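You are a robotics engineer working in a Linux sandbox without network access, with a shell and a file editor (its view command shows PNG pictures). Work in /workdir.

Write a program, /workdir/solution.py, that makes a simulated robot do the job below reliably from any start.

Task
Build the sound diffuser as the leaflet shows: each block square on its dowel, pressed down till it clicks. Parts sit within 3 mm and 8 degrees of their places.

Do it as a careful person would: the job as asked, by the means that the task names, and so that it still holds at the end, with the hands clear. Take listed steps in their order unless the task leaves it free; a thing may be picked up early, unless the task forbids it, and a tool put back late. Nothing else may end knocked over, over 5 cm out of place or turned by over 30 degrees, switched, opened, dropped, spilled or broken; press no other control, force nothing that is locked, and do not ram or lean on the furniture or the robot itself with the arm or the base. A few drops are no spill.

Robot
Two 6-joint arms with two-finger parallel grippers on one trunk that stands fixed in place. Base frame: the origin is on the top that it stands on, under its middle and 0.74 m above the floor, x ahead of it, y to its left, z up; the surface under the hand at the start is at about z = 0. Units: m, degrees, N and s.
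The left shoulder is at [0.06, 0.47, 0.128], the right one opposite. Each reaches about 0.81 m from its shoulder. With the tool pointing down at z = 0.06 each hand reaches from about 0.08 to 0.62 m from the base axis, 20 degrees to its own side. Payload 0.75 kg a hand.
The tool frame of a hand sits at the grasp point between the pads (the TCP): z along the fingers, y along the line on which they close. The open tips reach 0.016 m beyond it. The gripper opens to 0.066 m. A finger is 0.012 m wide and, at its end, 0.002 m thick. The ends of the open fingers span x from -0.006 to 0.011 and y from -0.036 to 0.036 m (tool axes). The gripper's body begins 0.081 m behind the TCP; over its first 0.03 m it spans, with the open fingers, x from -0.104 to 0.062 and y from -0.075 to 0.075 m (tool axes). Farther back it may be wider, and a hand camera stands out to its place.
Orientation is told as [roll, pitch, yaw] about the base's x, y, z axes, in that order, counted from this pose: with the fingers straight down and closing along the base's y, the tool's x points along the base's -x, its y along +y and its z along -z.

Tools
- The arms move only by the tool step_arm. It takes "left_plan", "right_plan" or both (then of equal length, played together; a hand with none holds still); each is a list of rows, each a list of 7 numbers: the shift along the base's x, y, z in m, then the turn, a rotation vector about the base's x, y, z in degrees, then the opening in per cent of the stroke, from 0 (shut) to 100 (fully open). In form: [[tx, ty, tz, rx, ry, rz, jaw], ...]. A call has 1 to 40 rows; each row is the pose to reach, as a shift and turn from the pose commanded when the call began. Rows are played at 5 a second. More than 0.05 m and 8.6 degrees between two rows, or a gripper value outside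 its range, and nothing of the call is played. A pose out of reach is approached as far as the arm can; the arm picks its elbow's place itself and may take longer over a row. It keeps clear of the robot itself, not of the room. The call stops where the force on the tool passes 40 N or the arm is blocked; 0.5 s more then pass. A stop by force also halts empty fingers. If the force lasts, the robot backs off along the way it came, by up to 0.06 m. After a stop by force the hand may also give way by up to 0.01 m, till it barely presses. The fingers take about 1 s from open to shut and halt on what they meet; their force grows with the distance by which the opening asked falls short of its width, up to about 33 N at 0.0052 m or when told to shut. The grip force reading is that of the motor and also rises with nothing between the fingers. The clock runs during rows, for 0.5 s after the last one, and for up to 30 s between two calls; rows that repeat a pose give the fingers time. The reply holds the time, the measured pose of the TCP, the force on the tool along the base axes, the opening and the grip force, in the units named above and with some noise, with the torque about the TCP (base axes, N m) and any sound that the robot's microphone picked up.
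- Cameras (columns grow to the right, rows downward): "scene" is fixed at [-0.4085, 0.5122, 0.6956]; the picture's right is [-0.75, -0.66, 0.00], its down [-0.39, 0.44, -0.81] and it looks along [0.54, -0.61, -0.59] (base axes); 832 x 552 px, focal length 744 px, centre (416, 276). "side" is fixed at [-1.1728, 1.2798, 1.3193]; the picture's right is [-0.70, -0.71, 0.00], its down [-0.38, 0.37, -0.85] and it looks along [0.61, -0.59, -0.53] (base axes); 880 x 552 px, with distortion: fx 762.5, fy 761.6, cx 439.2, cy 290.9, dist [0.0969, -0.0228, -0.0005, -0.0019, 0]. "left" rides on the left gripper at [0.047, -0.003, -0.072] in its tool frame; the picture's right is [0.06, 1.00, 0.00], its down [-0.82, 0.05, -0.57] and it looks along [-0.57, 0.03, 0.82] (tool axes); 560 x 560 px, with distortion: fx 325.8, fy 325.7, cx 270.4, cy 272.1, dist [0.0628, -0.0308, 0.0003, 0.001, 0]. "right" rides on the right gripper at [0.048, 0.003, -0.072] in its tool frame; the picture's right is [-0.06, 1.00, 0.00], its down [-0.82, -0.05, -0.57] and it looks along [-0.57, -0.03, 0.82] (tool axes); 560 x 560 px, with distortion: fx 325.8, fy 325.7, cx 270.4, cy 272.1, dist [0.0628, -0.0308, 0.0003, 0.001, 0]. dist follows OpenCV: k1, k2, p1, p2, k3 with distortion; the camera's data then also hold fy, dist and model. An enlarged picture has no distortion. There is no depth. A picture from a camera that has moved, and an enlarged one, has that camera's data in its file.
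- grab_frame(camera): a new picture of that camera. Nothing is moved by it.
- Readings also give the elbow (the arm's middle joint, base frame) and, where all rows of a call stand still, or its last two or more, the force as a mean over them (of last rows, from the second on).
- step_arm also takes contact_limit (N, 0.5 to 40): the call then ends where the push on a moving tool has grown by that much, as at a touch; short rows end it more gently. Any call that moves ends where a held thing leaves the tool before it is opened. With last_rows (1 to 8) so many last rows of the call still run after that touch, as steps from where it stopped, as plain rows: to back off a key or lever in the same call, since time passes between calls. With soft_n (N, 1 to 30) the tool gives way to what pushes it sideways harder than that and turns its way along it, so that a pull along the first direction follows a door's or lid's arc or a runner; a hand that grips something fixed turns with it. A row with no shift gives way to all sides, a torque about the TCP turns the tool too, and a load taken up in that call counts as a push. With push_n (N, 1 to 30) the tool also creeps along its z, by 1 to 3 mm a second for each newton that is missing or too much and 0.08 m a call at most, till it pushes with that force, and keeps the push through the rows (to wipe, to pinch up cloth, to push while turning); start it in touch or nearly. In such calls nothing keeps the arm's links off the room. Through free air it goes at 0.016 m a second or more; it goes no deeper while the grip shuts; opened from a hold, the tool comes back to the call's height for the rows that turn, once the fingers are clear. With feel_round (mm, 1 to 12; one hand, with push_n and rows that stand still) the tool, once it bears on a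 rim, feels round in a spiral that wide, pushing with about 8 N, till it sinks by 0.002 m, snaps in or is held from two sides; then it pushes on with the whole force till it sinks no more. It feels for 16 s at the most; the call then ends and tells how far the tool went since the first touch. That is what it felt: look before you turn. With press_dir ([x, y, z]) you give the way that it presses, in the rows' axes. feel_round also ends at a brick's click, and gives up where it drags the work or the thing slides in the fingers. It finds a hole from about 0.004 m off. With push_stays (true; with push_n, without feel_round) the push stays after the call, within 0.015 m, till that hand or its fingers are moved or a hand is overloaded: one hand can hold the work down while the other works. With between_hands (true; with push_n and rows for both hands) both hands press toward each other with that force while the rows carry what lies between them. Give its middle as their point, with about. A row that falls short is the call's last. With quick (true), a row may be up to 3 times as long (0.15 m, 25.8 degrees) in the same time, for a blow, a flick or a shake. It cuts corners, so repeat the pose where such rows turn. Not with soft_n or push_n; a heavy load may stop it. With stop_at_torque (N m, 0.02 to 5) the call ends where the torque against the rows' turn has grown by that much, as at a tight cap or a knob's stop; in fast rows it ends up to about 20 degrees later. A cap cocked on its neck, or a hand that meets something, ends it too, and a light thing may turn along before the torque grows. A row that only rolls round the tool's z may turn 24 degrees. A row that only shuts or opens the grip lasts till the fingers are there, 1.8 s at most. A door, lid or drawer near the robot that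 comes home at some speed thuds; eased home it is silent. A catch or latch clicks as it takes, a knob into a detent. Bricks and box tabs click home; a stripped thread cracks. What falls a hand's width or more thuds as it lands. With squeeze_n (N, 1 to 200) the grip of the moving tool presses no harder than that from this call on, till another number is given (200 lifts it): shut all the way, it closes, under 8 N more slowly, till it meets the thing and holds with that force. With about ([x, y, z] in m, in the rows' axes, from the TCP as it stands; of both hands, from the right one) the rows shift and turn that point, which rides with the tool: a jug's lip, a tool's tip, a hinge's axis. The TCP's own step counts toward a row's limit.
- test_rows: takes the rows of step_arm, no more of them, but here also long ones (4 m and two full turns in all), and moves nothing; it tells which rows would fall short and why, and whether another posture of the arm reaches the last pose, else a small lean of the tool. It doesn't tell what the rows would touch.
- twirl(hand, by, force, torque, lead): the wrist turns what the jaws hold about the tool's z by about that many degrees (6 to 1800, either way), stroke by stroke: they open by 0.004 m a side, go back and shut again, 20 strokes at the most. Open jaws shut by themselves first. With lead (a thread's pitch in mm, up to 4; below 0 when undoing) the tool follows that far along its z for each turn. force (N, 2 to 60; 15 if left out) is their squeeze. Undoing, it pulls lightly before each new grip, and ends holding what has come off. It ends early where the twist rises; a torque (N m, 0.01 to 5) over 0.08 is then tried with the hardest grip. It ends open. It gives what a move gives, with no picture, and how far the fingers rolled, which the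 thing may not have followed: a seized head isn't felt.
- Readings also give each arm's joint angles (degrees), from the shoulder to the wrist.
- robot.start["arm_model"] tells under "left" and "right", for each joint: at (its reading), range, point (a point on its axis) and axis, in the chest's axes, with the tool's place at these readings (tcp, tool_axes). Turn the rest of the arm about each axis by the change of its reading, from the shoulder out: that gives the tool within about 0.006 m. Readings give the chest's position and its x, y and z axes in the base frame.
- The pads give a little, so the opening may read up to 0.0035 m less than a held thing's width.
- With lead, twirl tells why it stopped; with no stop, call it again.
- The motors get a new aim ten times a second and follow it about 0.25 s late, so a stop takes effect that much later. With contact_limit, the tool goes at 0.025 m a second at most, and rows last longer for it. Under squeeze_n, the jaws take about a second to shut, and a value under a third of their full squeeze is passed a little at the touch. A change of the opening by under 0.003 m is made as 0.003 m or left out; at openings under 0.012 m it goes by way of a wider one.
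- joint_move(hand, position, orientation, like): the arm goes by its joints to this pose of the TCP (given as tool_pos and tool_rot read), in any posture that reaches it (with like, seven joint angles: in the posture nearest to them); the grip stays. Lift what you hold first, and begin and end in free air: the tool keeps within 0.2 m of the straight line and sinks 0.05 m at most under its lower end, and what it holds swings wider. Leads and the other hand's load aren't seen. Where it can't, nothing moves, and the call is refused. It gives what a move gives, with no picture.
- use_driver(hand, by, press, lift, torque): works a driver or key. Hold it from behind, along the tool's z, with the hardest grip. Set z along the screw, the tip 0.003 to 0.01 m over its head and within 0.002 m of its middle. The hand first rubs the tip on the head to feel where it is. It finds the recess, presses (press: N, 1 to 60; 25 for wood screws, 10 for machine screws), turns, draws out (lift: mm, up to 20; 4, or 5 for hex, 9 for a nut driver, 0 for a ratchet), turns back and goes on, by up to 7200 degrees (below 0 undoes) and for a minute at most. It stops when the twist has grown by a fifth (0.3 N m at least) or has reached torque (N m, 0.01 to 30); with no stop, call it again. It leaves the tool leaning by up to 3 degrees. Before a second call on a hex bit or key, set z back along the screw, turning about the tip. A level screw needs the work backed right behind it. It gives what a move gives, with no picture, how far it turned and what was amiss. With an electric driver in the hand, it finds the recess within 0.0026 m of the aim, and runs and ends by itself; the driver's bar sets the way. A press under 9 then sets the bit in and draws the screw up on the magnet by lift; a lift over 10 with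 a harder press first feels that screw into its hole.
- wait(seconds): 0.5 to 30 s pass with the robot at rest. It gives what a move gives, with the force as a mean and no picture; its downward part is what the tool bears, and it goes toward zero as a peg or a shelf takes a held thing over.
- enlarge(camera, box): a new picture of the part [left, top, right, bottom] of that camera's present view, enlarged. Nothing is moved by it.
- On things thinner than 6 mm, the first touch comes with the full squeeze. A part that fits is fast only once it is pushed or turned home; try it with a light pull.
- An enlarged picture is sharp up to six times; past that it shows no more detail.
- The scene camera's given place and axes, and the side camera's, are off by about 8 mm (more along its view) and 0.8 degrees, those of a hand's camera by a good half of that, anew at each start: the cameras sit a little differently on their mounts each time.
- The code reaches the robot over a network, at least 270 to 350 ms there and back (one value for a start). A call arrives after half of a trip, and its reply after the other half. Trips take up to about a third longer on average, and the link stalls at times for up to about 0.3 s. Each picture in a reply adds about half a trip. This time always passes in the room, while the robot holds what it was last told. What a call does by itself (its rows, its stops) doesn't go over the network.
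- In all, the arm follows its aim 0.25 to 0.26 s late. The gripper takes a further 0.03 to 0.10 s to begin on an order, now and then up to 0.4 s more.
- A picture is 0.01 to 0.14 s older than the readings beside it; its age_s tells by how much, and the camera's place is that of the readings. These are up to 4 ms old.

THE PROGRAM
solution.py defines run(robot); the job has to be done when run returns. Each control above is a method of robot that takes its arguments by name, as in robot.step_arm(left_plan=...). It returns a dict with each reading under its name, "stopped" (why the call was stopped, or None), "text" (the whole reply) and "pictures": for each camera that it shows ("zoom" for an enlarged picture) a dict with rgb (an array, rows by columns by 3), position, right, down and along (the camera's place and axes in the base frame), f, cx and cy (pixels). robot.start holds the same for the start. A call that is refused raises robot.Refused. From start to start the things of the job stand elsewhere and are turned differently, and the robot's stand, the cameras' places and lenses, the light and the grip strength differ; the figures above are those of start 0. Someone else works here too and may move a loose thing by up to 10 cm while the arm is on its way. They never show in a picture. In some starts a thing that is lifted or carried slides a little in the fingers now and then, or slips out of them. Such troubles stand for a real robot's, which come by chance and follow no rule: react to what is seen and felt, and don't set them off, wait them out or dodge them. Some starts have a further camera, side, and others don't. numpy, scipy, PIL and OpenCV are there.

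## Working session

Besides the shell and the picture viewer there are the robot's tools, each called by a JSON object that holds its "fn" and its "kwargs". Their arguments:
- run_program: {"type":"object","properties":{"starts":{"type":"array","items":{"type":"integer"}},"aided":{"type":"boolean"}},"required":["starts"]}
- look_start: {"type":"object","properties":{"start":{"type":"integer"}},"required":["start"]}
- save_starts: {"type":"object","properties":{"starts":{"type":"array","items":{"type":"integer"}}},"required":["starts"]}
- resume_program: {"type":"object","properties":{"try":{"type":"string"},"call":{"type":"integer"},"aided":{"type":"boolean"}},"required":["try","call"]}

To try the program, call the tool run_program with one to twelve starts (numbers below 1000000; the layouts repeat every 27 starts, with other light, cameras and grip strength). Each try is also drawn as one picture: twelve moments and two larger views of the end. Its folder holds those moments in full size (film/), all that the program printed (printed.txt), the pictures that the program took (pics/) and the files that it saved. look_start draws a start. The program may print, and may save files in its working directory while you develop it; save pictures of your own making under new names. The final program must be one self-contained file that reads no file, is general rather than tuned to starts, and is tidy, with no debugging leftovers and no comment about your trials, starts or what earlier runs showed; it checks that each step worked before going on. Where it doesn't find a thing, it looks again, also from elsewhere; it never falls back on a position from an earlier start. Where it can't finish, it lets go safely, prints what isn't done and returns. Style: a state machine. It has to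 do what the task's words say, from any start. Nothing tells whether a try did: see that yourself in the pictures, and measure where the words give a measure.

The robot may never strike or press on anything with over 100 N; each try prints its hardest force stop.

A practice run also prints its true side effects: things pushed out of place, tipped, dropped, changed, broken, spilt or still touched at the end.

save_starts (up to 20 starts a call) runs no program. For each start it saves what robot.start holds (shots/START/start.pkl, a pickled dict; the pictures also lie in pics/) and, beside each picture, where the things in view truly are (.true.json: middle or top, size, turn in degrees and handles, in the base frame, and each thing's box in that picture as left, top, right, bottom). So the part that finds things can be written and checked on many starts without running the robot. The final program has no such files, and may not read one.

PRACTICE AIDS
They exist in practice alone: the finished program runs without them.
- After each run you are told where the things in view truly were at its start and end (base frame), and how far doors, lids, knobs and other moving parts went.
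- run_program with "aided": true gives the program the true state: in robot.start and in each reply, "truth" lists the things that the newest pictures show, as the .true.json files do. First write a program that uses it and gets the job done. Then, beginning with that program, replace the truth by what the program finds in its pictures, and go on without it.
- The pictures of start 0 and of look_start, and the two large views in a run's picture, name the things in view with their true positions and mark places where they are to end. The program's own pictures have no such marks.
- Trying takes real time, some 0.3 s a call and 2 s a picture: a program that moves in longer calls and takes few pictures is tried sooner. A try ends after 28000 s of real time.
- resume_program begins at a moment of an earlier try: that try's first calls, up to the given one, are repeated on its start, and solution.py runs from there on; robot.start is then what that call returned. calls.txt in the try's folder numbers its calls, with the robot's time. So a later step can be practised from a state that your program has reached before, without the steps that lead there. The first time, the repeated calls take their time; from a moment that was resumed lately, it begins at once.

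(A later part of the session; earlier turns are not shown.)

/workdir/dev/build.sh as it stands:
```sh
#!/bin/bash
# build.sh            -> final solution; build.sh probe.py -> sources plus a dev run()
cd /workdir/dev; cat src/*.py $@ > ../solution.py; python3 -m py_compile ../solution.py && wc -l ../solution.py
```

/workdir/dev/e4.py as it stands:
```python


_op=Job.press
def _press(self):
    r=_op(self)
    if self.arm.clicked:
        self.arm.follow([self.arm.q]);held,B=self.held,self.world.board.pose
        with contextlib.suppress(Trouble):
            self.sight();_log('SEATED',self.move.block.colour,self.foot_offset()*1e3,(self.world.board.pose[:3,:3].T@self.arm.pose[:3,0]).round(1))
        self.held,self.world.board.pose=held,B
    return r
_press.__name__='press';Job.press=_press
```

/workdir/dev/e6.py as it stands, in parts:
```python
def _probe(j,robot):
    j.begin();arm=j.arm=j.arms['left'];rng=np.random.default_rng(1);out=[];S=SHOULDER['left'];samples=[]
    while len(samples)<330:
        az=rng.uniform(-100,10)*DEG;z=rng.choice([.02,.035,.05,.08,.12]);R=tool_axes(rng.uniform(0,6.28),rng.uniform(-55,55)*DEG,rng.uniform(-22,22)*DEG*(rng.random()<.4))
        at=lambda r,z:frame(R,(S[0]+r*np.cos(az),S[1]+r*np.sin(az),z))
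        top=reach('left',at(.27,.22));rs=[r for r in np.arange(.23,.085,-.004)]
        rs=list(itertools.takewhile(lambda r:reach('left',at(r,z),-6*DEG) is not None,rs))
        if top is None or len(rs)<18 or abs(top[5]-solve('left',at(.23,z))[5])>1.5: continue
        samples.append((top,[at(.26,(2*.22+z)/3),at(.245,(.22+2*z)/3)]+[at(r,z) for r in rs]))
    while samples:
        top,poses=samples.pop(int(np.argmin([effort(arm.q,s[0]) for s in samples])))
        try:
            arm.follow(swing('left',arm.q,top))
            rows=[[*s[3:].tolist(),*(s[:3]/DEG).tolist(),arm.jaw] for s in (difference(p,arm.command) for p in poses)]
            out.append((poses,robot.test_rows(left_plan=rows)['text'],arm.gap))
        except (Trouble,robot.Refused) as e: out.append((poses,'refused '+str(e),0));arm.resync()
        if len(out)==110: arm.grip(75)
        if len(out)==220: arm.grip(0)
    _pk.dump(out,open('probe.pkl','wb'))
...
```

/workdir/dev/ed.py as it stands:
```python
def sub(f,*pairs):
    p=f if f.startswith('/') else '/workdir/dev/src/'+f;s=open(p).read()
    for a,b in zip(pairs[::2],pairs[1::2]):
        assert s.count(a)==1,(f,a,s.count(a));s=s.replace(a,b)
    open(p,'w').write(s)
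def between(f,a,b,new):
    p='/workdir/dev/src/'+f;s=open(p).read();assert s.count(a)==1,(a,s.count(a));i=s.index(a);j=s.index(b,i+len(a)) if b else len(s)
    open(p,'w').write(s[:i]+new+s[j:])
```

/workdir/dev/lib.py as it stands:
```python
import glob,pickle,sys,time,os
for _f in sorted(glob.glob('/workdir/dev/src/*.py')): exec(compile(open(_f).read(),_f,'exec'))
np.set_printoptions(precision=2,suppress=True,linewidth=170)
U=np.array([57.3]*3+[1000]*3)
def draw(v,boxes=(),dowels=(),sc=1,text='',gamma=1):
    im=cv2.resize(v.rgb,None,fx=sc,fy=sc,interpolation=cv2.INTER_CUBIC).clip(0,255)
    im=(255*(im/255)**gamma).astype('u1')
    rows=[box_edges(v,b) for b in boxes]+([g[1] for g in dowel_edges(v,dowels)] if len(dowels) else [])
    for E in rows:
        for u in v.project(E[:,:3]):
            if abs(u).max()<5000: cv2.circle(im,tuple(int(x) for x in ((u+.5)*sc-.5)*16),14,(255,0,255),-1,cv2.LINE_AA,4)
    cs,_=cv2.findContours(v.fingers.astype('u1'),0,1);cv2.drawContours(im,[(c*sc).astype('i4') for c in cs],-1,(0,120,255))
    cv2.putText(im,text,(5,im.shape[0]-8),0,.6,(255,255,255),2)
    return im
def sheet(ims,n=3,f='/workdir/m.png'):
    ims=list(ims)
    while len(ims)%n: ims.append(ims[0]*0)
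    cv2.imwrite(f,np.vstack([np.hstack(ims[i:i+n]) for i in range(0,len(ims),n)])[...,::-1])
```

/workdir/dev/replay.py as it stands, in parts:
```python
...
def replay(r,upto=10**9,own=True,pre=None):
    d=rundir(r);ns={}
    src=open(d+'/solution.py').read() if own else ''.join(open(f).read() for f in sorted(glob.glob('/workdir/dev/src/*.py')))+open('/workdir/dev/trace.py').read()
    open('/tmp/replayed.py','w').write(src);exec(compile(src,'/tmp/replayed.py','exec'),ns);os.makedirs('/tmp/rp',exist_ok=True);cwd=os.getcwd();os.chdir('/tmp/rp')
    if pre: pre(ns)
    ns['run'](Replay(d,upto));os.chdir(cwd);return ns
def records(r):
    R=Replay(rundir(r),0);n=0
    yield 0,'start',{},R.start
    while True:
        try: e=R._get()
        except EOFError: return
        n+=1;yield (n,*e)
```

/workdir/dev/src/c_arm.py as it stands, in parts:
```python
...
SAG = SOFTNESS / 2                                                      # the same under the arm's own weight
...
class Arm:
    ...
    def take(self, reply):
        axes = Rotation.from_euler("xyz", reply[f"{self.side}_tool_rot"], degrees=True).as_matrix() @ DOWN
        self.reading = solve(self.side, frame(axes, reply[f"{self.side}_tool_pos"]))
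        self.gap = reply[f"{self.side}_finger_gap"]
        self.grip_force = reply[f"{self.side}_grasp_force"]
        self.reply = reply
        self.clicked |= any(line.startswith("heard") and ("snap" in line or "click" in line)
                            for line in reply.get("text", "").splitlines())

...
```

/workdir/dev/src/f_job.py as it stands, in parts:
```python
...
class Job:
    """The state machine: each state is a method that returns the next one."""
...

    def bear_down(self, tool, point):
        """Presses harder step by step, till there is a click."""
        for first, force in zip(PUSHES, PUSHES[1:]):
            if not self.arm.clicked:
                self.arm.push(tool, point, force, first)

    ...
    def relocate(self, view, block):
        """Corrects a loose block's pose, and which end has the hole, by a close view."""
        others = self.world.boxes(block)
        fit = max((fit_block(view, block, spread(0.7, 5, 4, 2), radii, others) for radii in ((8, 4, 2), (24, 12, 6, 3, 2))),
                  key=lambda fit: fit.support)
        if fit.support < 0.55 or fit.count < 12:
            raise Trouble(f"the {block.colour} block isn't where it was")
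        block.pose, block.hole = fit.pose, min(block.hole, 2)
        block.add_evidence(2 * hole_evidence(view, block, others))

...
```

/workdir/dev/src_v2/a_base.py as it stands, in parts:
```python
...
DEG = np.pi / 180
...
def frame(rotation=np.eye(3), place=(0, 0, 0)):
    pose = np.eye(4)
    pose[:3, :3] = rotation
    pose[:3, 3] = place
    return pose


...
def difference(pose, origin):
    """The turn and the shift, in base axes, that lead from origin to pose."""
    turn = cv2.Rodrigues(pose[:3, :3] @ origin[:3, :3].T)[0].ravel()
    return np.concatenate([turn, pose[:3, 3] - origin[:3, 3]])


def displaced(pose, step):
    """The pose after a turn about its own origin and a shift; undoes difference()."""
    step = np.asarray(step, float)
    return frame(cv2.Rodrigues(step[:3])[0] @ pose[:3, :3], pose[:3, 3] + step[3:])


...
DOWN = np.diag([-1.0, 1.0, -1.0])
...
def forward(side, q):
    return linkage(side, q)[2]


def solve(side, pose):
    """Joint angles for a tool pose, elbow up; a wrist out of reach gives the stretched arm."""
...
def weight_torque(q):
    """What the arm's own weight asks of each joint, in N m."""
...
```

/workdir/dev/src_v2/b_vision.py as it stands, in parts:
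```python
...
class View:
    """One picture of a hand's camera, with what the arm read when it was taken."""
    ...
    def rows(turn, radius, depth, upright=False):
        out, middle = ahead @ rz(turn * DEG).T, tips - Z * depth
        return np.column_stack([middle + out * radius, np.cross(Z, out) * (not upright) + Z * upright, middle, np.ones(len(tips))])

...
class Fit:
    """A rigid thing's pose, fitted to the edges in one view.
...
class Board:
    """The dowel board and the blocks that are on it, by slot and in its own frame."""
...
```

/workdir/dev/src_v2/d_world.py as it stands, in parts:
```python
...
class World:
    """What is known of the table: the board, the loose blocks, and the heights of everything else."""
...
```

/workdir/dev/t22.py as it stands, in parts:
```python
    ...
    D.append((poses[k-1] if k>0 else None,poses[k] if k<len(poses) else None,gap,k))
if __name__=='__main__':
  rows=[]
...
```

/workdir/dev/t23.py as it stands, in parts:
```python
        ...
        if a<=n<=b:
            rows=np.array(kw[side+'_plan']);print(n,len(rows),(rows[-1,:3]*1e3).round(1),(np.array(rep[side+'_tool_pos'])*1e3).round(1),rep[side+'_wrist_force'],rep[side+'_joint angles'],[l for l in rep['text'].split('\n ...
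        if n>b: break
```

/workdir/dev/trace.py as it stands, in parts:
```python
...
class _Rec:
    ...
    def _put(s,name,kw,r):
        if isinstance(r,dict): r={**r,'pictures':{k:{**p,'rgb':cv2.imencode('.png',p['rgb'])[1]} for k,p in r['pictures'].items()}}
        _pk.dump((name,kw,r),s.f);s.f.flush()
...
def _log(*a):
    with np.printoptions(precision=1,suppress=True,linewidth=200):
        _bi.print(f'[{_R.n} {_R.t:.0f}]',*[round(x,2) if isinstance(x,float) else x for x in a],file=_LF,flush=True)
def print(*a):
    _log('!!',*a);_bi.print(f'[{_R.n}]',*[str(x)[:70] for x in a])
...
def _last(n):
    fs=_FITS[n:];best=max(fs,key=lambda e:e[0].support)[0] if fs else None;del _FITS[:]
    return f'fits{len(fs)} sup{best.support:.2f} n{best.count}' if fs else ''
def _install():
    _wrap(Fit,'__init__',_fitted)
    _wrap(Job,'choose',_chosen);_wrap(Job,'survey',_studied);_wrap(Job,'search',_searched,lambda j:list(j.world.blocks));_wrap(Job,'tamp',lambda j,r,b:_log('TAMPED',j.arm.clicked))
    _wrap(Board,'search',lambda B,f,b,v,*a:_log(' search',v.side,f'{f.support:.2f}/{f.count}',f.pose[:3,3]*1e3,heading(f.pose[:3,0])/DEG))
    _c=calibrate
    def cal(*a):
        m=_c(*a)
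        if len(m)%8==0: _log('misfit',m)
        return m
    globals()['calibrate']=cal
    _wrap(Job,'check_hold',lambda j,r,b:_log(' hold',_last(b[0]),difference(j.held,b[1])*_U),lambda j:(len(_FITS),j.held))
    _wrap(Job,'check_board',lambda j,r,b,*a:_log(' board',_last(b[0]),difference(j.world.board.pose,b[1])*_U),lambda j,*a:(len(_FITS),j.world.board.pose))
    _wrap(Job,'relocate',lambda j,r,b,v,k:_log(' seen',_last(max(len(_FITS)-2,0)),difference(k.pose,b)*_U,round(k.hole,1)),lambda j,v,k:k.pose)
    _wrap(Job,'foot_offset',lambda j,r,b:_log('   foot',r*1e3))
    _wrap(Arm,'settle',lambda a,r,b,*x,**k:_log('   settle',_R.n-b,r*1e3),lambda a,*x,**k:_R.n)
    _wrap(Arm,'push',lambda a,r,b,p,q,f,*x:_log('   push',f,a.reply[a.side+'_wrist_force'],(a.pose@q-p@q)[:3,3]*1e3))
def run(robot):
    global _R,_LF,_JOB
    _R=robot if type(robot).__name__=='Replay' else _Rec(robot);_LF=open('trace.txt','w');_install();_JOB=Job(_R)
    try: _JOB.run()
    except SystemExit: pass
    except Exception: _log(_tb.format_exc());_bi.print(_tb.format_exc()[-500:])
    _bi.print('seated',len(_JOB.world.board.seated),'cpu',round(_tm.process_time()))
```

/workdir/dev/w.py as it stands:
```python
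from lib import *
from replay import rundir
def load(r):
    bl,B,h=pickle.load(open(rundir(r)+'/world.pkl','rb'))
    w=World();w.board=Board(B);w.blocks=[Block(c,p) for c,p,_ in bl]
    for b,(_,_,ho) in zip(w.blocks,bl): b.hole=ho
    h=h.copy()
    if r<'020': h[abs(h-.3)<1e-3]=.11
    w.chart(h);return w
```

```bash
cd /workdir/dev; python3 - <<'E'
from ed import *
sub('/workdir/dev/trace.py',"lambda j,r,b:_log(' hold',_last(b[0]),difference(j.held,b[1])*_U),lambda j:(len(_FITS),j.held))","lambda j,r,b,*a:_log(' hold',_last(b[0]),difference(j.held,b[1])*_U),lambda j,*a:(len(_FITS),j.held))",
"_bi.print(_tb.format_exc()[-500:])","_bi.print(_tb.format_exc()[-120:])")
E
cat > mock.py <<'E'
"""mock.py run [fault rate]: the whole job on a perfect arm with perfect eyes; finds Python errors and planning gaps."""
from w import *
import lib,replay,random
G=vars(lib)
class Mock:
    class Refused(Exception): pass
    def __init__(s,start): s.start=start;s.n=0;s.t=0;s.job=None;s.state={k:v for k,v in start.items() if k!='pictures'}
    def reply(s,side=None,pose=None,jaw=None):
        s.n+=1;st=s.state
        if pose is not None:
            q=solve(side,pose);p=forward(side,q+SAG*weight_torque(q))
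            st[side+'_tool_pos']=p[:3,3].tolist();st[side+'_tool_rot']=Rotation.from_matrix(p[:3,:3]@DOWN).as_euler('xyz',degrees=True).tolist()
        fr=sys._getframe();names=[]
        while fr: names.append(fr.f_code.co_name);fr=fr.f_back
        if jaw is not None:
            holding=jaw==0 and 'slide' not in names and 'tamp' not in names and ('take' in names or s.job.held is not None) and 'touch' not in names
            st[side+'_finger_gap']=.0367 if holding else jaw*.00066;st[side+'_grasp_force']=30 if holding else 0
        stopped='blocked' if s.job.surveyed and pose is not None and random.random()<FAULT else None
        return {**st,'text':'heard: snap' if 'bear_down' in names and random.random()>20*FAULT else '','stopped':stopped,'pictures':s.start['pictures']}
    def step_arm(s,**kw):
        side='left' if 'left_plan' in kw else 'right';rows=np.array(kw[side+'_plan']);assert len(rows)<=40;s.t+=len(rows)/5+1
        c=s.job.arms[side].command;return s.reply(side,displaced(c,[*rows[-1,3:6]*DEG,*rows[-1,:3]]),rows[-1,6])
    def joint_move(s,hand,position,orientation,like): return s.reply(hand,frame(Rotation.from_euler('xyz',orientation,degrees=True).as_matrix()@DOWN,position))
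    def grab_frame(s,camera): s.t+=1;return s.reply()
def stub():
    def fit(self,view,guess,*a,**k): self.pose,self.support,self.count=guess,1.,200
    Fit.__init__=fit
    def vinit(self,picture,side,reading,gap,table): self.side,self.reading,self.gap,self.table=side,reading,gap,table
    def vplace(self,tool,mount): self.tool,self.pose=tool,tool@mount
    View.__init__,View.place=vinit,vplace
    G['hole_evidence']=lambda *a:1.;World.forget=lambda *a:[];World.find_blocks=World.find_fallen=lambda *a:None
    Board.search=lambda b,v,*a:Fit(v,b.pose)
FAULT=0
def mockrun(w,start):
    R=Mock(start);G['_R']=R;G['_LF']=open(f'/tmp/mock{os.getpid()}.txt','w');j=R.job=Job(R);j.world=w;j.surveyed=True;j.study=j.choose;t0=time.process_time()
    j.run();print('seated',len(w.board.seated),'calls',R.n,'sim',round(R.t),'cpu',round(time.process_time()-t0),flush=True)
def setup():
    stub()
    for f in ('trace.py','e4.py'): exec(open('/workdir/dev/'+f).read(),G)
    G['_install']()
if __name__=='__main__':
    runs=[a for a in sys.argv[1:] if '_' in a];FAULT=float(([a for a in sys.argv[1:] if '_' not in a]+[0])[0]);setup();os.chdir('/tmp')
    for r in runs: print(r,end=' ');mockrun(load(r),next(replay.records(r))[3])
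E
export OMP_NUM_THREADS=1 OPENBLAS_NUM_THREADS=1
python3 mock.py 020_start11 022_start16 > /tmp/a.txt 2>&1 & python3 mock.py 022_start0 0.01 > /tmp/b.txt 2>&1; wait; tail -30 /tmp/a.txt; tail -30 /tmp/b.txt | cut -c1-150; grep -v -e '^\[[0-9 ]*\]    ' ../runs/022_start18/trace.txt | cut -c1-120 | head -60
```

```text
020_start11 Traceback (most recent call last):
  File "/workdir/dev/mock.py", line 43, in <module>
    for r in runs: print(r,end=' ');mockrun(load(r),next(replay.records(r))[3])
                                    ~~~~~~~^^^^^^^^^^^^^^^^^^^^^^^^^^^^^^^^^^^^
  File "/workdir/dev/mock.py", line 36, in mockrun
    j.run();print('seated',len(w.board.seated),'calls',R.n,'sim',round(R.t),'cpu',round(time.process_time()-t0),flush=True)
    ~~~~~^^
  File "/workdir/dev/src/f_job.py", line 37, in run
    state = state()
  File "<string>", line 32, in g
  File "/workdir/dev/src/f_job.py", line 497, in search
    view = self.find_board(0.11, 30 * DEG)
  File "/workdir/dev/src/f_job.py", line 195, in find_board
    fit = board.search(view, radius, turn, self.world.blocks)
  File "<string>", line 32, in g
  File "/workdir/dev/mock.py", line 32, in <lambda>
    Board.search=lambda b,v,*a:Fit(v,b.pose)
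                               ~~~^^^^^^^^^^
  File "<string>", line 33, in g
TypeError: _fitted() missing 1 required positional argument: 'parts'
022_start0 [39] approach: blocked
Traceback (most recent call last):
  File "/workdir/dev/mock.py", line 43, in <module>
    for r in runs: print(r,end=' ');mockrun(load(r),next(replay.records(r))[3])
                                    ~~~~~~~^^^^^^^^^^^^^^^^^^^^^^^^^^^^^^^^^^^^
  File "/workdir/dev/mock.py", line 36, in mockrun
    j.run();print('seated',len(w.board.seated),'calls',R.n,'sim',round(R.t),'cpu',round(time.process_time()-t0),flush=True)
    ~~~~~^^
  File "/workdir/dev/src/f_job.py", line 37, in run
    state = state()
  File "<string>", line 32, in g
  File "/workdir/dev/src/f_job.py", line 497, in search
    view = self.find_board(0.11, 30 * DEG)
  File "/workdir/dev/src/f_job.py", line 195, in find_board
    fit = board.search(view, radius, turn, self.world.blocks)
  File "<string>", line 32, in g
  File "/workdir/dev/mock.py", line 32, in <lambda>
    Board.search=lambda b,v,*a:Fit(v,b.pose)
                               ~~~^^^^^^^^^^
  File "<string>", line 33, in g
TypeError: _fitted() missing 1 required positional argument: 'parts'
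[6 14]  search right 0.90/178 [288.7  43.9  10.2] -173.03
[6 14]  search right 0.90/178 [288.7  43.9  10.2] -173.03
[8 22]  search right 0.95/237 [277.4  57.8  34. ] -174.06
[10 25]  search right 0.98/250 [267.4  56.8  26.8] -172.95
[12 32]  search right 0.93/215 [270.2  57.7  26. ] -173.5
[14 35]  search right 0.97/205 [268.5  57.1  27. ] -172.68
[16 39]  search right 0.86/142 [270.4  57.5  28.1] -172.92
[18 44]  search right 0.95/226 [268.5  57.7  26.9] -173.08
[20 49]  search right 0.84/224 [269.2  58.   27.9] -172.94
[20 49] misfit [1.7 2.  1.6 5.2 1.6 2.7 1.7 1.8]
[38 91]  search left 0.88/225 [267.9  57.2  12.6] -179.28
[38 91]  search left 0.88/225 [267.9  57.2  12.6] -179.29
[40 99]  search left 0.81/141 [295.5  58.6  30.6] -172.05
[42 106]  search left 0.98/212 [277.7  47.5  32.7] -173.81
[45 119]  search left 0.99/223 [281.3  51.2  28.1] -174.2
[47 125]  search left 0.99/246 [281.7  50.8  26.9] -174.01
[49 130]  search left 0.84/177 [282.1  50.5  26.6] -174.16
[51 134]  search left 0.99/243 [282.8  50.9  26.8] -174.01
[53 142]  search left 0.88/266 [282.3  50.7  27.3] -173.9
[53 142] misfit [3.1 4.4 2.2 4.  1.4 3.1 1.2 2.7 1.3 1.7 2.3 2.4 2.  1.5 1.5 1.8]
[67 167] left [ 0.8 -0.2  0.1 -2.1  0.  -5. ] [ 0.7  0.3 -0.3 -2.9  6.1 -3.8]
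[67 167] right [-1.5 -0.3 -0.1  3.7  1.  -0.5] [ 0.5  0.4 -0.  -0.6 -0.1 -3.8]
[67 167] board [281.9  50.8  27. ] -174.03 blocks 18
[69 178]  search left 0.95/232 [282.1  50.5  26.6] -174.08
[69 178]  board fits7 sup0.95 n230 [ 0.  -0.  -0.   0.   0.   0.1]
[106 257] SEARCHED missing [] new ['cream [ 290 -491   16] z[-0. -0.  1.] yaw80 h1.2', 'red [ 635 -285   19] z[ 1.   -0.
[106 257] MOVE cream [ 169 -177   15] z[0. 0. 1.] yaw15 h1.8 right lean18 r0 d16 0.32 0.27 (3, 2) [275.1 118.2  41.5] cp
[109 265]  seen fits2 sup0.93 n41 [-0.2 -0.2 -0.1  2.  -0.6  0.5] 4.9
[113 273] Traceback (most recent call last):
  File "solution.py", line 1854, in run
    try: _JOB.run()
         ~~~~~~~~^^
  File "solution.py", line 1299, in run
    state = state()
  File "solution.py", line 1644, in take
    self.check_hold(as_it_lay)
    ~~~~~~~~~~~~~~~^^^^^^^^^^^
  File "solution.py", line 1814, in g
    b=before(self,*a,**k) if before else None
      ~~~~~~^^^^^^^^^^^^^
TypeError: _install.<locals>.<lambda>() takes 1 positional argument but 2 were given
```

```bash
cd /workdir/dev; sed -i 's/Fit(v,b.pose)$/Fit(v,b.pose,0)/' mock.py
export OMP_NUM_THREADS=1 OPENBLAS_NUM_THREADS=1
python3 mock.py 020_start11 022_start16 > /tmp/a.txt 2>&1 & python3 mock.py 022_start0 0.01 > /tmp/b.txt 2>&1; wait; tail -30 /tmp/a.txt| cut -c1-150; tail -30 /tmp/b.txt | cut -c1-150
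```

```text
020_start11 [821] All blocks are pressed home.
seated 20 calls 821 sim 1678 cpu 77
022_start16 [798] All blocks are pressed home.
seated 20 calls 798 sim 1587 cpu 74
022_start0 [39] approach: no free way for the right arm
[84] insert: blocked
[211] insert: blocked
[298] take: blocked
[469] line_up: blocked
[528] release: blocked
[678] line_up: blocked
[914] enter: blocked
[1025] All blocks are pressed home.
seated 20 calls 1025 sim 2052 cpu 91
```

```bash
cd /workdir/dev; ./build.sh trace.py e4.py; mkdir -p /tmp/snap; export OMP_NUM_THREADS=1 OPENBLAS_NUM_THREADS=1; (nice -n 19 python3 mock.py 022_start{1,2,3,4,5,8,9,19} 020_start{6,10,12,13,15,17} 019_start{7,14} > /tmp/mockall.txt 2>&1 &)
```

```text
1869 ../solution.py
```

{"fn": "run_program", "kwargs": {"starts": [0,1,2,3,4,5,8,9,11,16,18,19]}}

```text
start 0: the program ran to its end; ended at 2223 s after 1117 calls; force stops 0; side effects: none; picture: runs/023_start0/film.png
truly, at the start (base frame, m): dowel board middle [0.336, 0.01, 0.02], turned -90.0 degrees; cream block middle [0.392, 0.184, 0.015], turned 127.0 degrees; cream block middle [0.4, -0.17, 0.015], turned -36.0 degrees; cream block middle [0.121, 0.105, 0.015], turned -60.0 degrees; cream block middle [0.046, -0.321, 0.015], turned -71.0 degrees; yellow block middle [0.451, -0.455, 0.019], turned -12.0 degrees; yellow block middle [0.121, 0.025, 0.019], turned 114.0 degrees; yellow block middle [0.289, -0.156, 0.019], turned -35.0 degrees; yellow block middle [0.217, 0.187, 0.019], turned 126.0 degrees; red block middle [0.123, -0.111, 0.019], turned -164.0 degrees; red block middle [0.498, -0.364, 0.019], turned -50.0 degrees; red block middle [0.356, -0.516, 0.019], turned -156.0 degrees; red block middle [0.221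, 0.279, 0.019], turned -41.0 degrees; teal block middle [0.484, -0.003, 0.019], turned -93.0 degrees; teal block middle [0.348, 0.27, 0.019], turned -142.0 degrees; teal block middle [0.258, -0.365, 0.019], turned 51.0 degrees
truly, at the end (base frame, m): dowel board middle [0.335, 0.01, 0.02], turned -90.0 degrees; cream block middle [0.256, 0.01, 0.042], turned 90.0 degrees; cream block middle [0.296, 0.09, 0.042], turned 0.0 degrees; cream block middle [0.336, -0.03, 0.042], turned -90.0 degrees; cream block middle [0.376, 0.05, 0.042], turned 0.0 degrees; yellow block middle [0.376, -0.03, 0.052], turned 90.0 degrees; yellow block middle [0.296, 0.05, 0.052], turned 0.0 degrees; yellow block middle [0.336, -0.07, 0.052], turned 0.0 degrees; yellow block middle [0.256, -0.03, 0.052], turned 180.0 degrees; red block middle [0.376, 0.09, 0.062], turned 0.0 degrees; red block middle [0.336, 0.01, 0.062], turned -180.0 degrees; red block middle [0.296, -0.07, 0.062], turned 0.0 degrees; red block middle [0.256, 0.05, 0.062], turned -90.0 degrees; teal block middle [0.256, -0.07, 0.072], turned -90.0 degrees; teal block middle [0.336, 0.09, 0.072], turned -90.0 degrees; teal block middle [0.376, 0.01, 0.072], turned -90.0 degrees
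[431] take: stopped in row 5 (left hand): the held thing left the tool; the 
[550] set_down: stopped in row 7 (right hand): the held thing left the tool;
[1117] All blocks are pressed home.
seated 20 cpu 233

start 1: the program ran to its end; ended at 2571 s after 1222 calls; force stops 0; side effects: none; picture: runs/023_start1/film.png
truly, at the start (base frame, m): dowel board middle [0.237, 0.036, 0.02], turned 91.0 degrees; cream block middle [0.315, 0.222, 0.015], turned -83.0 degrees; cream block middle [0.149, -0.176, 0.015], turned -39.0 degrees; cream block middle [0.178, 0.229, 0.015], turned 150.0 degrees; cream block middle [0.397, -0.081, 0.015], turned 31.0 degrees; yellow block middle [0.476, -0.358, 0.019], turned -8.0 degrees; yellow block middle [0.097, 0.26, 0.019], turned 153.0 degrees; yellow block middle [0.494, -0.08, 0.019], turned 177.0 degrees; yellow block middle [0.488, 0.177, 0.019], turned 0.0 degrees; red block middle [0.393, -0.199, 0.019], turned -106.0 degrees; red block middle [0.137, -0.252, 0.019], turned 179.0 degrees; red block middle [0.236, -0.37, 0.019], turned -85.0 degrees; red block middle [0.495, 0.354, 0.019], turned -144.0 degrees; teal block middle [0.478, 0.083, 0.019], turned -86.0 degrees; teal block middle [0.403, 0.257, 0.019], turned -159.0 degrees; teal block middle [0.449, -0.49, 0.019], turned -162.0 degrees
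truly, at the end (base frame, m): dowel board middle [0.236, 0.036, 0.02], turned 91.0 degrees; cream block middle [0.315, 0.037, 0.042], turned -179.0 degrees; cream block middle [0.235, 0.076, 0.042], turned 1.0 degrees; cream block middle [0.276, -0.044, 0.042], turned 1.0 degrees; cream block middle [0.196, -0.005, 0.042], turned 1.0 degrees; yellow block middle [0.315, 0.077, 0.052], turned 1.0 degrees; yellow block middle [0.276, -0.004, 0.052], turned 0.0 degrees; yellow block middle [0.195, 0.075, 0.052], turned -179.0 degrees; yellow block middle [0.234, 0.116, 0.052], turned -90.0 degrees; red block middle [0.196, -0.045, 0.062], turned 1.0 degrees; red block middle [0.235, 0.036, 0.062], turned -89.0 degrees; red block middle [0.274, 0.116, 0.062], turned 91.0 degrees; red block middle [0.316, -0.003, 0.062], turned -89.0 degrees; teal block middle [0.314, 0.117, 0.072], turned 1.0 degrees; teal block middle [0.195, 0.035, 0.072], turned -89.0 degrees; teal block middle [0.275, 0.036, 0.072], turned 1.0 degrees
[121] take: missed the cream block
[411] line_up: stopped in row 5 (right hand): the held thing left the tool; 
[435] take: stopped in row 5 (right hand): the held thing left the tool; the
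[461] set_down: stopped in row 23 (right hand): the held thing left the tool
[547] line_up: stopped in row 15 (right hand): the held thing left the tool;
[847] set_down: stopped in row 7 (right hand): the held thing left the tool;
[1222] All blocks are pressed home.
seated 20 cpu 270

start 2: the program ran to its end; ended at 2145 s after 1077 calls; force stops 0; side effects: none; picture: runs/023_start2/film.png
truly, at the start (base frame, m): dowel board middle [0.331, 0.0, 0.02], turned -92.0 degrees; cream block middle [0.191, -0.153, 0.015], turned -3.0 degrees; cream block middle [0.118, 0.061, 0.015], turned -86.0 degrees; cream block middle [0.333, 0.256, 0.015], turned 176.0 degrees; cream block middle [0.156, -0.232, 0.015], turned 33.0 degrees; yellow block middle [0.098, -0.134, 0.019], turned -39.0 degrees; yellow block middle [0.189, 0.25, 0.019], turned -95.0 degrees; yellow block middle [0.473, -0.458, 0.019], turned 175.0 degrees; yellow block middle [0.119, 0.14, 0.019], turned 72.0 degrees; red block middle [0.298, -0.222, 0.019], turned -56.0 degrees; red block middle [0.27, -0.447, 0.019], turned 130.0 degrees; red block middle [0.109, -0.337, 0.019], turned 155.0 degrees; red block middle [0.094, 0.272, 0.019], turned -73.0 degrees; teal block middle [0.327, -0.309, 0.019], turned 10.0 degrees; teal block middle [0.337, 0.169, 0.019], turned -12.0 degrees; teal block middle [0.142, -0.027, 0.019], turned -36.0 degrees
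truly, at the end (base frame, m): dowel board middle [0.331, 0.0, 0.02], turned -92.0 degrees; cream block middle [0.295, 0.081, 0.042], turned -2.0 degrees; cream block middle [0.33, -0.04, 0.042], turned -92.0 degrees; cream block middle [0.252, 0.003, 0.042], turned 88.0 degrees; cream block middle [0.373, 0.038, 0.042], turned 88.0 degrees; yellow block middle [0.329, -0.08, 0.052], turned -2.0 degrees; yellow block middle [0.293, 0.041, 0.052], turned -2.0 degrees; yellow block middle [0.37, -0.042, 0.052], turned -92.0 degrees; yellow block middle [0.25, -0.037, 0.052], turned -2.0 degrees; red block middle [0.253, 0.043, 0.062], turned -92.0 degrees; red block middle [0.332, 0.0, 0.062], turned -2.0 degrees; red block middle [0.289, -0.079, 0.062], turned -92.0 degrees; red block middle [0.375, 0.078, 0.062], turned 178.0 degrees; teal block middle [0.372, -0.002, 0.072], turned 88.0 degrees; teal block middle [0.335, 0.08, 0.072], turned 88.0 degrees; teal block middle [0.249, -0.077, 0.072], turned -92.0 degrees
[511] take: something is in the fingers' way
[1008] take: stopped in row 5 (left hand): the held thing left the tool; the 
[1077] All blocks are pressed home.
seated 20 cpu 205

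start 3: the program ran to its end; ended at 2159 s after 1054 calls; force stops 0; side effects: none; picture: runs/023_start3/film.png
truly, at the start (base frame, m): dowel board middle [0.323, 0.001, 0.02], turned -92.0 degrees; cream block middle [0.317, 0.181, 0.015], turned 60.0 degrees; cream block middle [0.579, -0.316, 0.015], turned -116.0 degrees; cream block middle [0.522, 0.368, 0.015], turned -136.0 degrees; cream block middle [0.12, -0.044, 0.015], turned -37.0 degrees; yellow block middle [0.414, -0.254, 0.019], turned -179.0 degrees; yellow block middle [0.426, 0.248, 0.019], turned -165.0 degrees; yellow block middle [0.343, -0.174, 0.019], turned -154.0 degrees; yellow block middle [0.198, 0.169, 0.019], turned 94.0 degrees; red block middle [0.315, -0.252, 0.019], turned 6.0 degrees; red block middle [0.25, -0.493, 0.019], turned 148.0 degrees; red block middle [0.081, -0.231, 0.019], turned 160.0 degrees; red block middle [0.057, 0.111, 0.019], turned -110.0 degrees; teal block middle [0.345, -0.397, 0.019], turned 98.0 degrees; teal block middle [0.369, 0.311, 0.019], turned 178.0 degrees; teal block middle [0.496, -0.131, 0.019], turned -114.0 degrees
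truly, at the end (base frame, m): dowel board middle [0.322, 0.003, 0.02], turned -93.0 degrees; cream block middle [0.243, 0.007, 0.042], turned -3.0 degrees; cream block middle [0.287, 0.085, 0.042], turned -93.0 degrees; cream block middle [0.365, 0.041, 0.042], turned 177.0 degrees; cream block middle [0.321, -0.037, 0.042], turned 87.0 degrees; yellow block middle [0.361, -0.039, 0.052], turned -93.0 degrees; yellow block middle [0.285, 0.045, 0.052], turned -3.0 degrees; yellow block middle [0.319, -0.077, 0.052], turned 177.0 degrees; yellow block middle [0.241, -0.033, 0.052], turned -93.0 degrees; red block middle [0.367, 0.08, 0.062], turned -3.0 degrees; red block middle [0.279, -0.075, 0.062], turned 87.0 degrees; red block middle [0.245, 0.047, 0.062], turned -93.0 degrees; red block middle [0.323, 0.003, 0.062], turned -3.0 degrees; teal block middle [0.363, 0.001, 0.072], turned 87.0 degrees; teal block middle [0.327, 0.083, 0.072], turned -93.0 degrees; teal block middle [0.283, 0.005, 0.072], turned -93.0 degrees
[1054] All blocks are pressed home.
seated 20 cpu 212

start 4: the program ran to its end; ended at 2620 s after 1330 calls; force stops 0; side effects: none; picture: runs/023_start4/film.png
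truly, at the start (base frame, m): dowel board middle [0.286, 0.06, 0.02], turned -90.0 degrees; cream block middle [0.383, 0.318, 0.015], turned -29.0 degrees; cream block middle [0.438, -0.157, 0.015], turned 109.0 degrees; cream block middle [0.201, 0.325, 0.015], turned 36.0 degrees; cream block middle [0.154, -0.352, 0.015], turned -152.0 degrees; yellow block middle [0.267, -0.315, 0.019], turned -171.0 degrees; yellow block middle [0.061, 0.248, 0.019], turned -99.0 degrees; yellow block middle [0.303, -0.135, 0.019], turned -42.0 degrees; yellow block middle [0.417, 0.226, 0.019], turned -7.0 degrees; red block middle [0.114, -0.001, 0.019], turned 147.0 degrees; red block middle [0.326, -0.209, 0.019], turned 1.0 degrees; red block middle [0.432, -0.331, 0.019], turned 100.0 degrees; red block middle [0.27, 0.25, 0.019], turned -11.0 degrees; teal block middle [0.427, -0.249, 0.019], turned -155.0 degrees; teal block middle [0.086, 0.14, 0.019], turned 134.0 degrees; teal block middle [0.114, -0.267, 0.019], turned -160.0 degrees
truly, at the end (base frame, m): dowel board middle [0.284, 0.062, 0.02], turned -90.0 degrees; cream block middle [0.205, 0.062, 0.042], turned -89.0 degrees; cream block middle [0.325, 0.103, 0.042], turned -180.0 degrees; cream block middle [0.285, 0.022, 0.042], turned 91.0 degrees; cream block middle [0.244, 0.142, 0.042], turned -180.0 degrees; yellow block middle [0.285, -0.018, 0.052], turned 0.0 degrees; yellow block middle [0.325, 0.023, 0.052], turned 0.0 degrees; yellow block middle [0.205, 0.022, 0.052], turned -180.0 degrees; yellow block middle [0.245, 0.102, 0.052], turned 0.0 degrees; red block middle [0.245, -0.018, 0.062], turned 90.0 degrees; red block middle [0.324, 0.143, 0.062], turned -90.0 degrees; red block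 middle [0.285, 0.062, 0.062], turned 0.0 degrees; red block middle [0.205, 0.102, 0.062], turned 91.0 degrees; teal block middle [0.205, -0.018, 0.072], turned 90.0 degrees; teal block middle [0.284, 0.142, 0.072], turned -90.0 degrees; teal block middle [0.245, 0.062, 0.072], turned -180.0 degrees
[895] insert: the teal block doesn't go down
[1330] All blocks are pressed home.
seated 20 cpu 265

start 5: the program ran to its end; ended at 2607 s after 1194 calls; force stops 0; side effects: none; picture: runs/023_start5/film.png
truly, at the start (base frame, m): dowel board middle [0.336, 0.06, 0.02], turned -90.0 degrees; cream block middle [0.103, 0.279, 0.015], turned 73.0 degrees; cream block middle [0.264, -0.225, 0.015], turned -53.0 degrees; cream block middle [0.381, 0.288, 0.015], turned 105.0 degrees; cream block middle [0.156, 0.004, 0.015], turned -127.0 degrees; yellow block middle [0.068, -0.14, 0.019], turned 125.0 degrees; yellow block middle [0.451, 0.245, 0.019], turned -21.0 degrees; yellow block middle [0.153, -0.151, 0.019], turned 83.0 degrees; yellow block middle [0.227, 0.26, 0.019], turned -15.0 degrees; red block middle [0.321, -0.11, 0.019], turned 51.0 degrees; red block middle [0.342, -0.434, 0.019], turned 4.0 degrees; red block middle [0.457, -0.363, 0.019], turned 36.0 degrees; red block middle [0.164, 0.111, 0.019], turned 3.0 degrees; teal block middle [0.116, -0.245, 0.019], turned 117.0 degrees; teal block middle [0.502, 0.41, 0.019], turned -154.0 degrees; teal block middle [0.431, -0.248, 0.019], turned -32.0 degrees
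truly, at the end (base frame, m): dowel board middle [0.334, 0.059, 0.02], turned -90.0 degrees; cream block middle [0.295, 0.139, 0.042], turned -180.0 degrees; cream block middle [0.375, 0.1, 0.042], turned 0.0 degrees; cream block middle [0.255, 0.059, 0.042], turned 0.0 degrees; cream block middle [0.335, 0.019, 0.042], turned -90.0 degrees; yellow block middle [0.295, 0.099, 0.052], turned 0.0 degrees; yellow block middle [0.375, 0.02, 0.052], turned -90.0 degrees; yellow block middle [0.335, -0.021, 0.052], turned 1.0 degrees; yellow block middle [0.255, 0.019, 0.052], turned 1.0 degrees; red block middle [0.295, -0.021, 0.062], turned -90.0 degrees; red block middle [0.335, 0.059, 0.062], turned 0.0 degrees; red block middle [0.375, 0.14, 0.062], turned -180.0 degrees; red block middle [0.255, 0.099, 0.062], turned -90.0 degrees; teal block middle [0.335, 0.139, 0.072], turned -180.0 degrees; teal block middle [0.255, -0.021, 0.072], turned 90.0 degrees; teal block middle [0.375, 0.06, 0.072], turned -90.0 degrees
[70] approach: the cream block isn't where it was
[139] line_up: can't see how the cream block sits in the fingers
[1049] take: stopped in row 5 (right hand): the held thing left the tool; the
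[1103] take: stopped in row 5 (left hand): the held thing left the tool; the 
[1124] take: stopped in row 5 (right hand): the held thing left the tool; the
[1194] All blocks are pressed home.
seated 20 cpu 292

start 8: the program ran to its end; ended at 2183 s after 1065 calls; force stops 0; side effects: none; picture: runs/023_start8/film.png
truly, at the start (base frame, m): dowel board middle [0.336, 0.01, 0.02], turned -90.0 degrees; cream block middle [0.264, 0.276, 0.015], turned -87.0 degrees; cream block middle [0.123, 0.169, 0.015], turned 16.0 degrees; cream block middle [0.18, 0.252, 0.015], turned -180.0 degrees; cream block middle [0.373, -0.383, 0.015], turned -47.0 degrees; yellow block middle [0.271, -0.246, 0.019], turned 58.0 degrees; yellow block middle [0.118, -0.055, 0.019], turned 25.0 degrees; yellow block middle [0.146, -0.17, 0.019], turned -176.0 degrees; yellow block middle [0.562, 0.27, 0.019], turned 160.0 degrees; red block middle [0.137, -0.312, 0.019], turned 97.0 degrees; red block middle [0.22, -0.148, 0.019], turned -101.0 degrees; red block middle [0.305, -0.454, 0.019], turned 102.0 degrees; red block middle [0.404, 0.226, 0.019], turned 62.0 degrees; teal block middle [0.608, -0.342, 0.019], turned 31.0 degrees; teal block middle [0.116, 0.023, 0.019], turned 19.0 degrees; teal block middle [0.486, -0.016, 0.019], turned 47.0 degrees
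truly, at the end (base frame, m): dowel board middle [0.335, 0.011, 0.02], turned -90.0 degrees; cream block middle [0.256, 0.011, 0.042], turned 90.0 degrees; cream block middle [0.336, -0.029, 0.042], turned 0.0 degrees; cream block middle [0.296, 0.091, 0.042], turned -180.0 degrees; cream block middle [0.376, 0.051, 0.042], turned 0.0 degrees; yellow block middle [0.296, 0.051, 0.052], turned 180.0 degrees; yellow block middle [0.256, -0.029, 0.052], turned 0.0 degrees; yellow block middle [0.336, -0.069, 0.052], turned 180.0 degrees; yellow block middle [0.376, -0.029, 0.052], turned -180.0 degrees; red block middle [0.256, 0.051, 0.062], turned -90.0 degrees; red block middle [0.296, -0.069, 0.062], turned -90.0 degrees; red block middle [0.336, 0.011, 0.062], turned 90.0 degrees; red block middle [0.376, 0.091, 0.062], turned 0.0 degrees; teal block middle [0.376, 0.011, 0.072], turned 90.0 degrees; teal block middle [0.336, 0.091, 0.072], turned -90.0 degrees; teal block middle [0.296, 0.011, 0.072], turned -90.0 degrees
[295] approach: the yellow block isn't where it was
[936] line_up: stopped in row 7 (right hand): the held thing left the tool; 
[1065] All blocks are pressed home.
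seated 20 cpu 217

start 9: the program ran to its end; ended at 2198 s after 1119 calls; force stops 0; side effects: none; picture: runs/023_start9/film.png
truly, at the start (base frame, m): dowel board middle [0.336, 0.01, 0.02], turned -90.0 degrees; cream block middle [0.489, 0.084, 0.015], turned -15.0 degrees; cream block middle [0.171, -0.387, 0.015], turned 73.0 degrees; cream block middle [0.408, 0.166, 0.015], turned 26.0 degrees; cream block middle [0.163, -0.044, 0.015], turned 30.0 degrees; yellow block middle [0.269, -0.476, 0.019], turned -78.0 degrees; yellow block middle [0.437, 0.284, 0.019], turned 91.0 degrees; yellow block middle [0.159, -0.216, 0.019], turned -72.0 degrees; yellow block middle [0.154, 0.058, 0.019], turned 124.0 degrees; red block middle [0.418, -0.346, 0.019], turned 152.0 degrees; red block middle [0.317, -0.352, 0.019], turned 26.0 degrees; red block middle [0.38, -0.444, 0.019], turned 122.0 degrees; red block middle [0.156, 0.296, 0.019], turned 112.0 degrees; teal block middle [0.249, -0.263, 0.019], turned 62.0 degrees; teal block middle [0.607, 0.306, 0.019], turned 143.0 degrees; teal block middle [0.053, -0.15, 0.019], turned 13.0 degrees
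truly, at the end (base frame, m): dowel board middle [0.335, 0.009, 0.02], turned -90.0 degrees; cream block middle [0.297, 0.089, 0.042], turned -90.0 degrees; cream block middle [0.376, 0.049, 0.042], turned 0.0 degrees; cream block middle [0.256, 0.009, 0.042], turned 0.0 degrees; cream block middle [0.336, -0.031, 0.042], turned 0.0 degrees; yellow block middle [0.376, -0.031, 0.052], turned -90.0 degrees; yellow block middle [0.336, -0.071, 0.052], turned -180.0 degrees; yellow block middle [0.256, -0.031, 0.052], turned -90.0 degrees; yellow block middle [0.296, 0.049, 0.052], turned 1.0 degrees; red block middle [0.256, 0.049, 0.062], turned -90.0 degrees; red block middle [0.377, 0.089, 0.062], turned 90.0 degrees; red block middle [0.336, 0.009, 0.062], turned 0.0 degrees; red block middle [0.296, -0.071, 0.062], turned -90.0 degrees; teal block middle [0.376, 0.009, 0.072], turned -90.0 degrees; teal block middle [0.296, 0.009, 0.072], turned 90.0 degrees; teal block middle [0.337, 0.089, 0.072], turned 90.0 degrees
[186] take: missed the yellow block
[1119] All blocks are pressed home.
seated 20 cpu 245

start 11: the program ran to its end; ended at 2100 s after 1037 calls; force stops 0; side effects: none; picture: runs/023_start11/film.png
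truly, at the start (base frame, m): dowel board middle [0.336, 0.06, 0.02], turned -90.0 degrees; cream block middle [0.114, 0.358, 0.015], turned -108.0 degrees; cream block middle [0.183, -0.24, 0.015], turned 136.0 degrees; cream block middle [0.306, 0.352, 0.015], turned 93.0 degrees; cream block middle [0.243, -0.173, 0.015], turned 88.0 degrees; yellow block middle [0.133, -0.057, 0.019], turned -115.0 degrees; yellow block middle [0.154, 0.185, 0.019], turned -146.0 degrees; yellow block middle [0.313, -0.222, 0.019], turned -87.0 degrees; yellow block middle [0.475, 0.251, 0.019], turned -147.0 degrees; red block middle [0.324, -0.122, 0.019], turned 87.0 degrees; red block middle [0.242, -0.38, 0.019], turned -159.0 degrees; red block middle [0.419, -0.236, 0.019], turned -146.0 degrees; red block middle [0.533, 0.351, 0.019], turned -127.0 degrees; teal block middle [0.462, -0.102, 0.019], turned 127.0 degrees; teal block middle [0.16, 0.062, 0.019], turned -116.0 degrees; teal block middle [0.404, -0.318, 0.019], turned -2.0 degrees
truly, at the end (base frame, m): dowel board middle [0.335, 0.059, 0.02], turned -90.0 degrees; cream block middle [0.376, 0.099, 0.042], turned 1.0 degrees; cream block middle [0.295, 0.139, 0.042], turned 90.0 degrees; cream block middle [0.256, 0.058, 0.042], turned -179.0 degrees; cream block middle [0.336, 0.019, 0.042], turned 90.0 degrees; yellow block middle [0.336, -0.021, 0.052], turned 0.0 degrees; yellow block middle [0.376, 0.019, 0.052], turned -179.0 degrees; yellow block middle [0.296, 0.099, 0.052], turned 0.0 degrees; yellow block middle [0.256, 0.018, 0.052], turned 1.0 degrees; red block middle [0.336, 0.059, 0.062], turned 0.0 degrees; red block middle [0.256, 0.098, 0.062], turned 91.0 degrees; red block middle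 [0.296, -0.021, 0.062], turned 90.0 degrees; red block middle [0.375, 0.139, 0.062], turned 0.0 degrees; teal block middle [0.256, -0.022, 0.072], turned -89.0 degrees; teal block middle [0.335, 0.139, 0.072], turned -89.0 degrees; teal block middle [0.376, 0.059, 0.072], turned 1.0 degrees
[74] take: missed the cream block
[1037] All blocks are pressed home.
seated 20 cpu 207

start 16: the program ran to its end; ended at 2038 s after 1007 calls; force stops 0; side effects: none; picture: runs/023_start16/film.png
truly, at the start (base frame, m): dowel board middle [0.195, 0.021, 0.02], turned -17.0 degrees; cream block middle [0.48, 0.113, 0.015], turned -93.0 degrees; cream block middle [0.179, -0.177, 0.015], turned -137.0 degrees; cream block middle [0.225, 0.221, 0.015], turned -99.0 degrees; cream block middle [0.389, -0.107, 0.015], turned -106.0 degrees; yellow block middle [0.047, -0.253, 0.019], turned 67.0 degrees; yellow block middle [0.479, 0.012, 0.019], turned -146.0 degrees; yellow block middle [0.086, -0.171, 0.019], turned 160.0 degrees; yellow block middle [0.331, 0.22, 0.019], turned -62.0 degrees; red block middle [0.269, -0.309, 0.019], turned -103.0 degrees; red block middle [0.51, -0.295, 0.019], turned 94.0 degrees; red block middle [0.187, -0.405, 0.019], turned -69.0 degrees; red block middle [0.427, 0.233, 0.019], turned -74.0 degrees; teal block middle [0.416, -0.216, 0.019], turned 85.0 degrees; teal block middle [0.401, 0.071, 0.019], turned 131.0 degrees; teal block middle [0.526, -0.416, 0.019], turned 104.0 degrees
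truly, at the end (base frame, m): dowel board middle [0.195, 0.021, 0.02], turned -17.0 degrees; cream block middle [0.107, 0.007, 0.042], turned 163.0 degrees; cream block middle [0.172, -0.055, 0.042], turned -107.0 degrees; cream block middle [0.169, 0.072, 0.042], turned -107.0 degrees; cream block middle [0.234, 0.01, 0.042], turned -107.0 degrees; yellow block middle [0.21, -0.066, 0.052], turned -107.0 degrees; yellow block middle [0.145, -0.005, 0.052], turned 163.0 degrees; yellow block middle [0.272, -0.002, 0.052], turned -107.0 degrees; yellow block middle [0.245, 0.048, 0.052], turned -17.0 degrees; red block middle [0.131, 0.084, 0.062], turned 163.0 degrees; red block middle [0.195, 0.022, 0.062], turned -17.0 degrees; red block middle [0.26, -0.04, 0.062], turned 163.0 degrees; red block middle [0.134, -0.043, 0.062], turned 163.0 degrees; teal block middle [0.119, 0.045, 0.072], turned 163.0 degrees; teal block middle [0.184, -0.016, 0.072], turned -17.0 degrees; teal block middle [0.207, 0.06, 0.072], turned -17.0 degrees
[1007] All blocks are pressed home.
seated 20 cpu 189

start 18: the program ran to its end; ended at 2321 s after 1100 calls; force stops 0; side effects: none; picture: runs/023_start18/film.png
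truly, at the start (base frame, m): dowel board middle [0.283, 0.04, 0.02], turned -174.0 degrees; cream block middle [0.211, 0.211, 0.015], turned 26.0 degrees; cream block middle [0.171, -0.179, 0.015], turned -165.0 degrees; cream block middle [0.332, 0.302, 0.015], turned 129.0 degrees; cream block middle [0.293, -0.492, 0.015], turned -10.0 degrees; yellow block middle [0.367, -0.175, 0.019], turned -170.0 degrees; yellow block middle [0.467, 0.087, 0.019], turned 74.0 degrees; yellow block middle [0.167, -0.265, 0.019], turned -144.0 degrees; yellow block middle [0.601, 0.284, 0.019], turned 60.0 degrees; red block middle [0.635, -0.286, 0.019], turned -4.0 degrees; red block middle [0.282, -0.135, 0.019], turned -60.0 degrees; red block middle [0.09, -0.141, 0.019], turned -92.0 degrees; red block middle [0.328, 0.218, 0.019], turned 94.0 degrees; teal block middle [0.468, -0.139, 0.019], turned -22.0 degrees; teal block middle [0.183, 0.289, 0.019], turned -173.0 degrees; teal block middle [0.41, -0.503, 0.019], turned 141.0 degrees
truly, at the end (base frame, m): dowel board middle [0.282, 0.039, 0.02], turned -174.0 degrees; cream block middle [0.243, 0.034, 0.042], turned 6.0 degrees; cream block middle [0.274, 0.118, 0.042], turned -174.0 degrees; cream block middle [0.326, 0.002, 0.042], turned 96.0 degrees; cream block middle [0.358, 0.086, 0.042], turned -174.0 degrees; yellow block middle [0.247, -0.006, 0.052], turned -84.0 degrees; yellow block middle [0.235, 0.114, 0.052], turned -84.0 degrees; yellow block middle [0.203, 0.03, 0.052], turned 96.0 degrees; yellow block middle [0.318, 0.082, 0.052], turned -84.0 degrees; red block middle [0.314, 0.122, 0.062], turned -84.0 degrees; red block middle [0.199, 0.07, 0.062], turned 6.0 degrees; red block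 middle [0.282, 0.038, 0.062], turned 6.0 degrees; red block middle [0.366, 0.006, 0.062], turned -84.0 degrees; teal block middle [0.278, 0.078, 0.072], turned 6.0 degrees; teal block middle [0.362, 0.046, 0.072], turned -174.0 degrees; teal block middle [0.286, -0.002, 0.072], turned 96.0 degrees
[1100] All blocks are pressed home.
seated 20 cpu 242

start 19: the program ran to its end; ended at 2394 s after 1159 calls; force stops 0; side effects: none; picture: runs/023_start19/film.png
truly, at the start (base frame, m): dowel board middle [0.352, 0.028, 0.02], turned -87.0 degrees; cream block middle [0.528, 0.312, 0.015], turned -99.0 degrees; cream block middle [0.351, -0.323, 0.015], turned -41.0 degrees; cream block middle [0.401, 0.314, 0.015], turned 179.0 degrees; cream block middle [0.178, -0.055, 0.015], turned 67.0 degrees; yellow block middle [0.123, -0.299, 0.019], turned -48.0 degrees; yellow block middle [0.245, 0.265, 0.019], turned -169.0 degrees; yellow block middle [0.406, -0.445, 0.019], turned 127.0 degrees; yellow block middle [0.319, 0.308, 0.019], turned 8.0 degrees; red block middle [0.279, -0.405, 0.019], turned 175.0 degrees; red block middle [0.366, -0.174, 0.019], turned 89.0 degrees; red block middle [0.553, -0.26, 0.019], turned -47.0 degrees; red block middle [0.147, 0.022, 0.019], turned -175.0 degrees; teal block middle [0.472, -0.149, 0.019], turned 16.0 degrees; teal block middle [0.401, 0.212, 0.019], turned -51.0 degrees; teal block middle [0.111, -0.198, 0.019], turned 152.0 degrees
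truly, at the end (base frame, m): dowel board middle [0.351, 0.028, 0.02], turned -87.0 degrees; cream block middle [0.39, 0.07, 0.042], turned -177.0 degrees; cream block middle [0.308, 0.106, 0.042], turned 3.0 degrees; cream block middle [0.272, 0.024, 0.042], turned -177.0 degrees; cream block middle [0.354, -0.012, 0.042], turned 93.0 degrees; yellow block middle [0.31, 0.066, 0.052], turned -177.0 degrees; yellow block middle [0.356, -0.052, 0.052], turned 3.0 degrees; yellow block middle [0.274, -0.016, 0.052], turned 93.0 degrees; yellow block middle [0.394, -0.009, 0.052], turned -177.0 degrees; red block middle [0.316, -0.054, 0.062], turned -177.0 degrees; red block middle [0.352, 0.028, 0.062], turned 3.0 degrees; red block middle [0.388, 0.11, 0.062], turned 3.0 degrees; red block middle [0.27, 0.064, 0.062], turned -177.0 degrees; teal block middle [0.312, 0.026, 0.072], turned -87.0 degrees; teal block middle [0.392, 0.03, 0.072], turned 93.0 degrees; teal block middle [0.276, -0.056, 0.072], turned -87.0 degrees
[546] approach: a block has been moved
[973] take: stopped in row 5 (right hand): the held thing left the tool; the
[1159] All blocks are pressed home.
seated 20 cpu 265
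```

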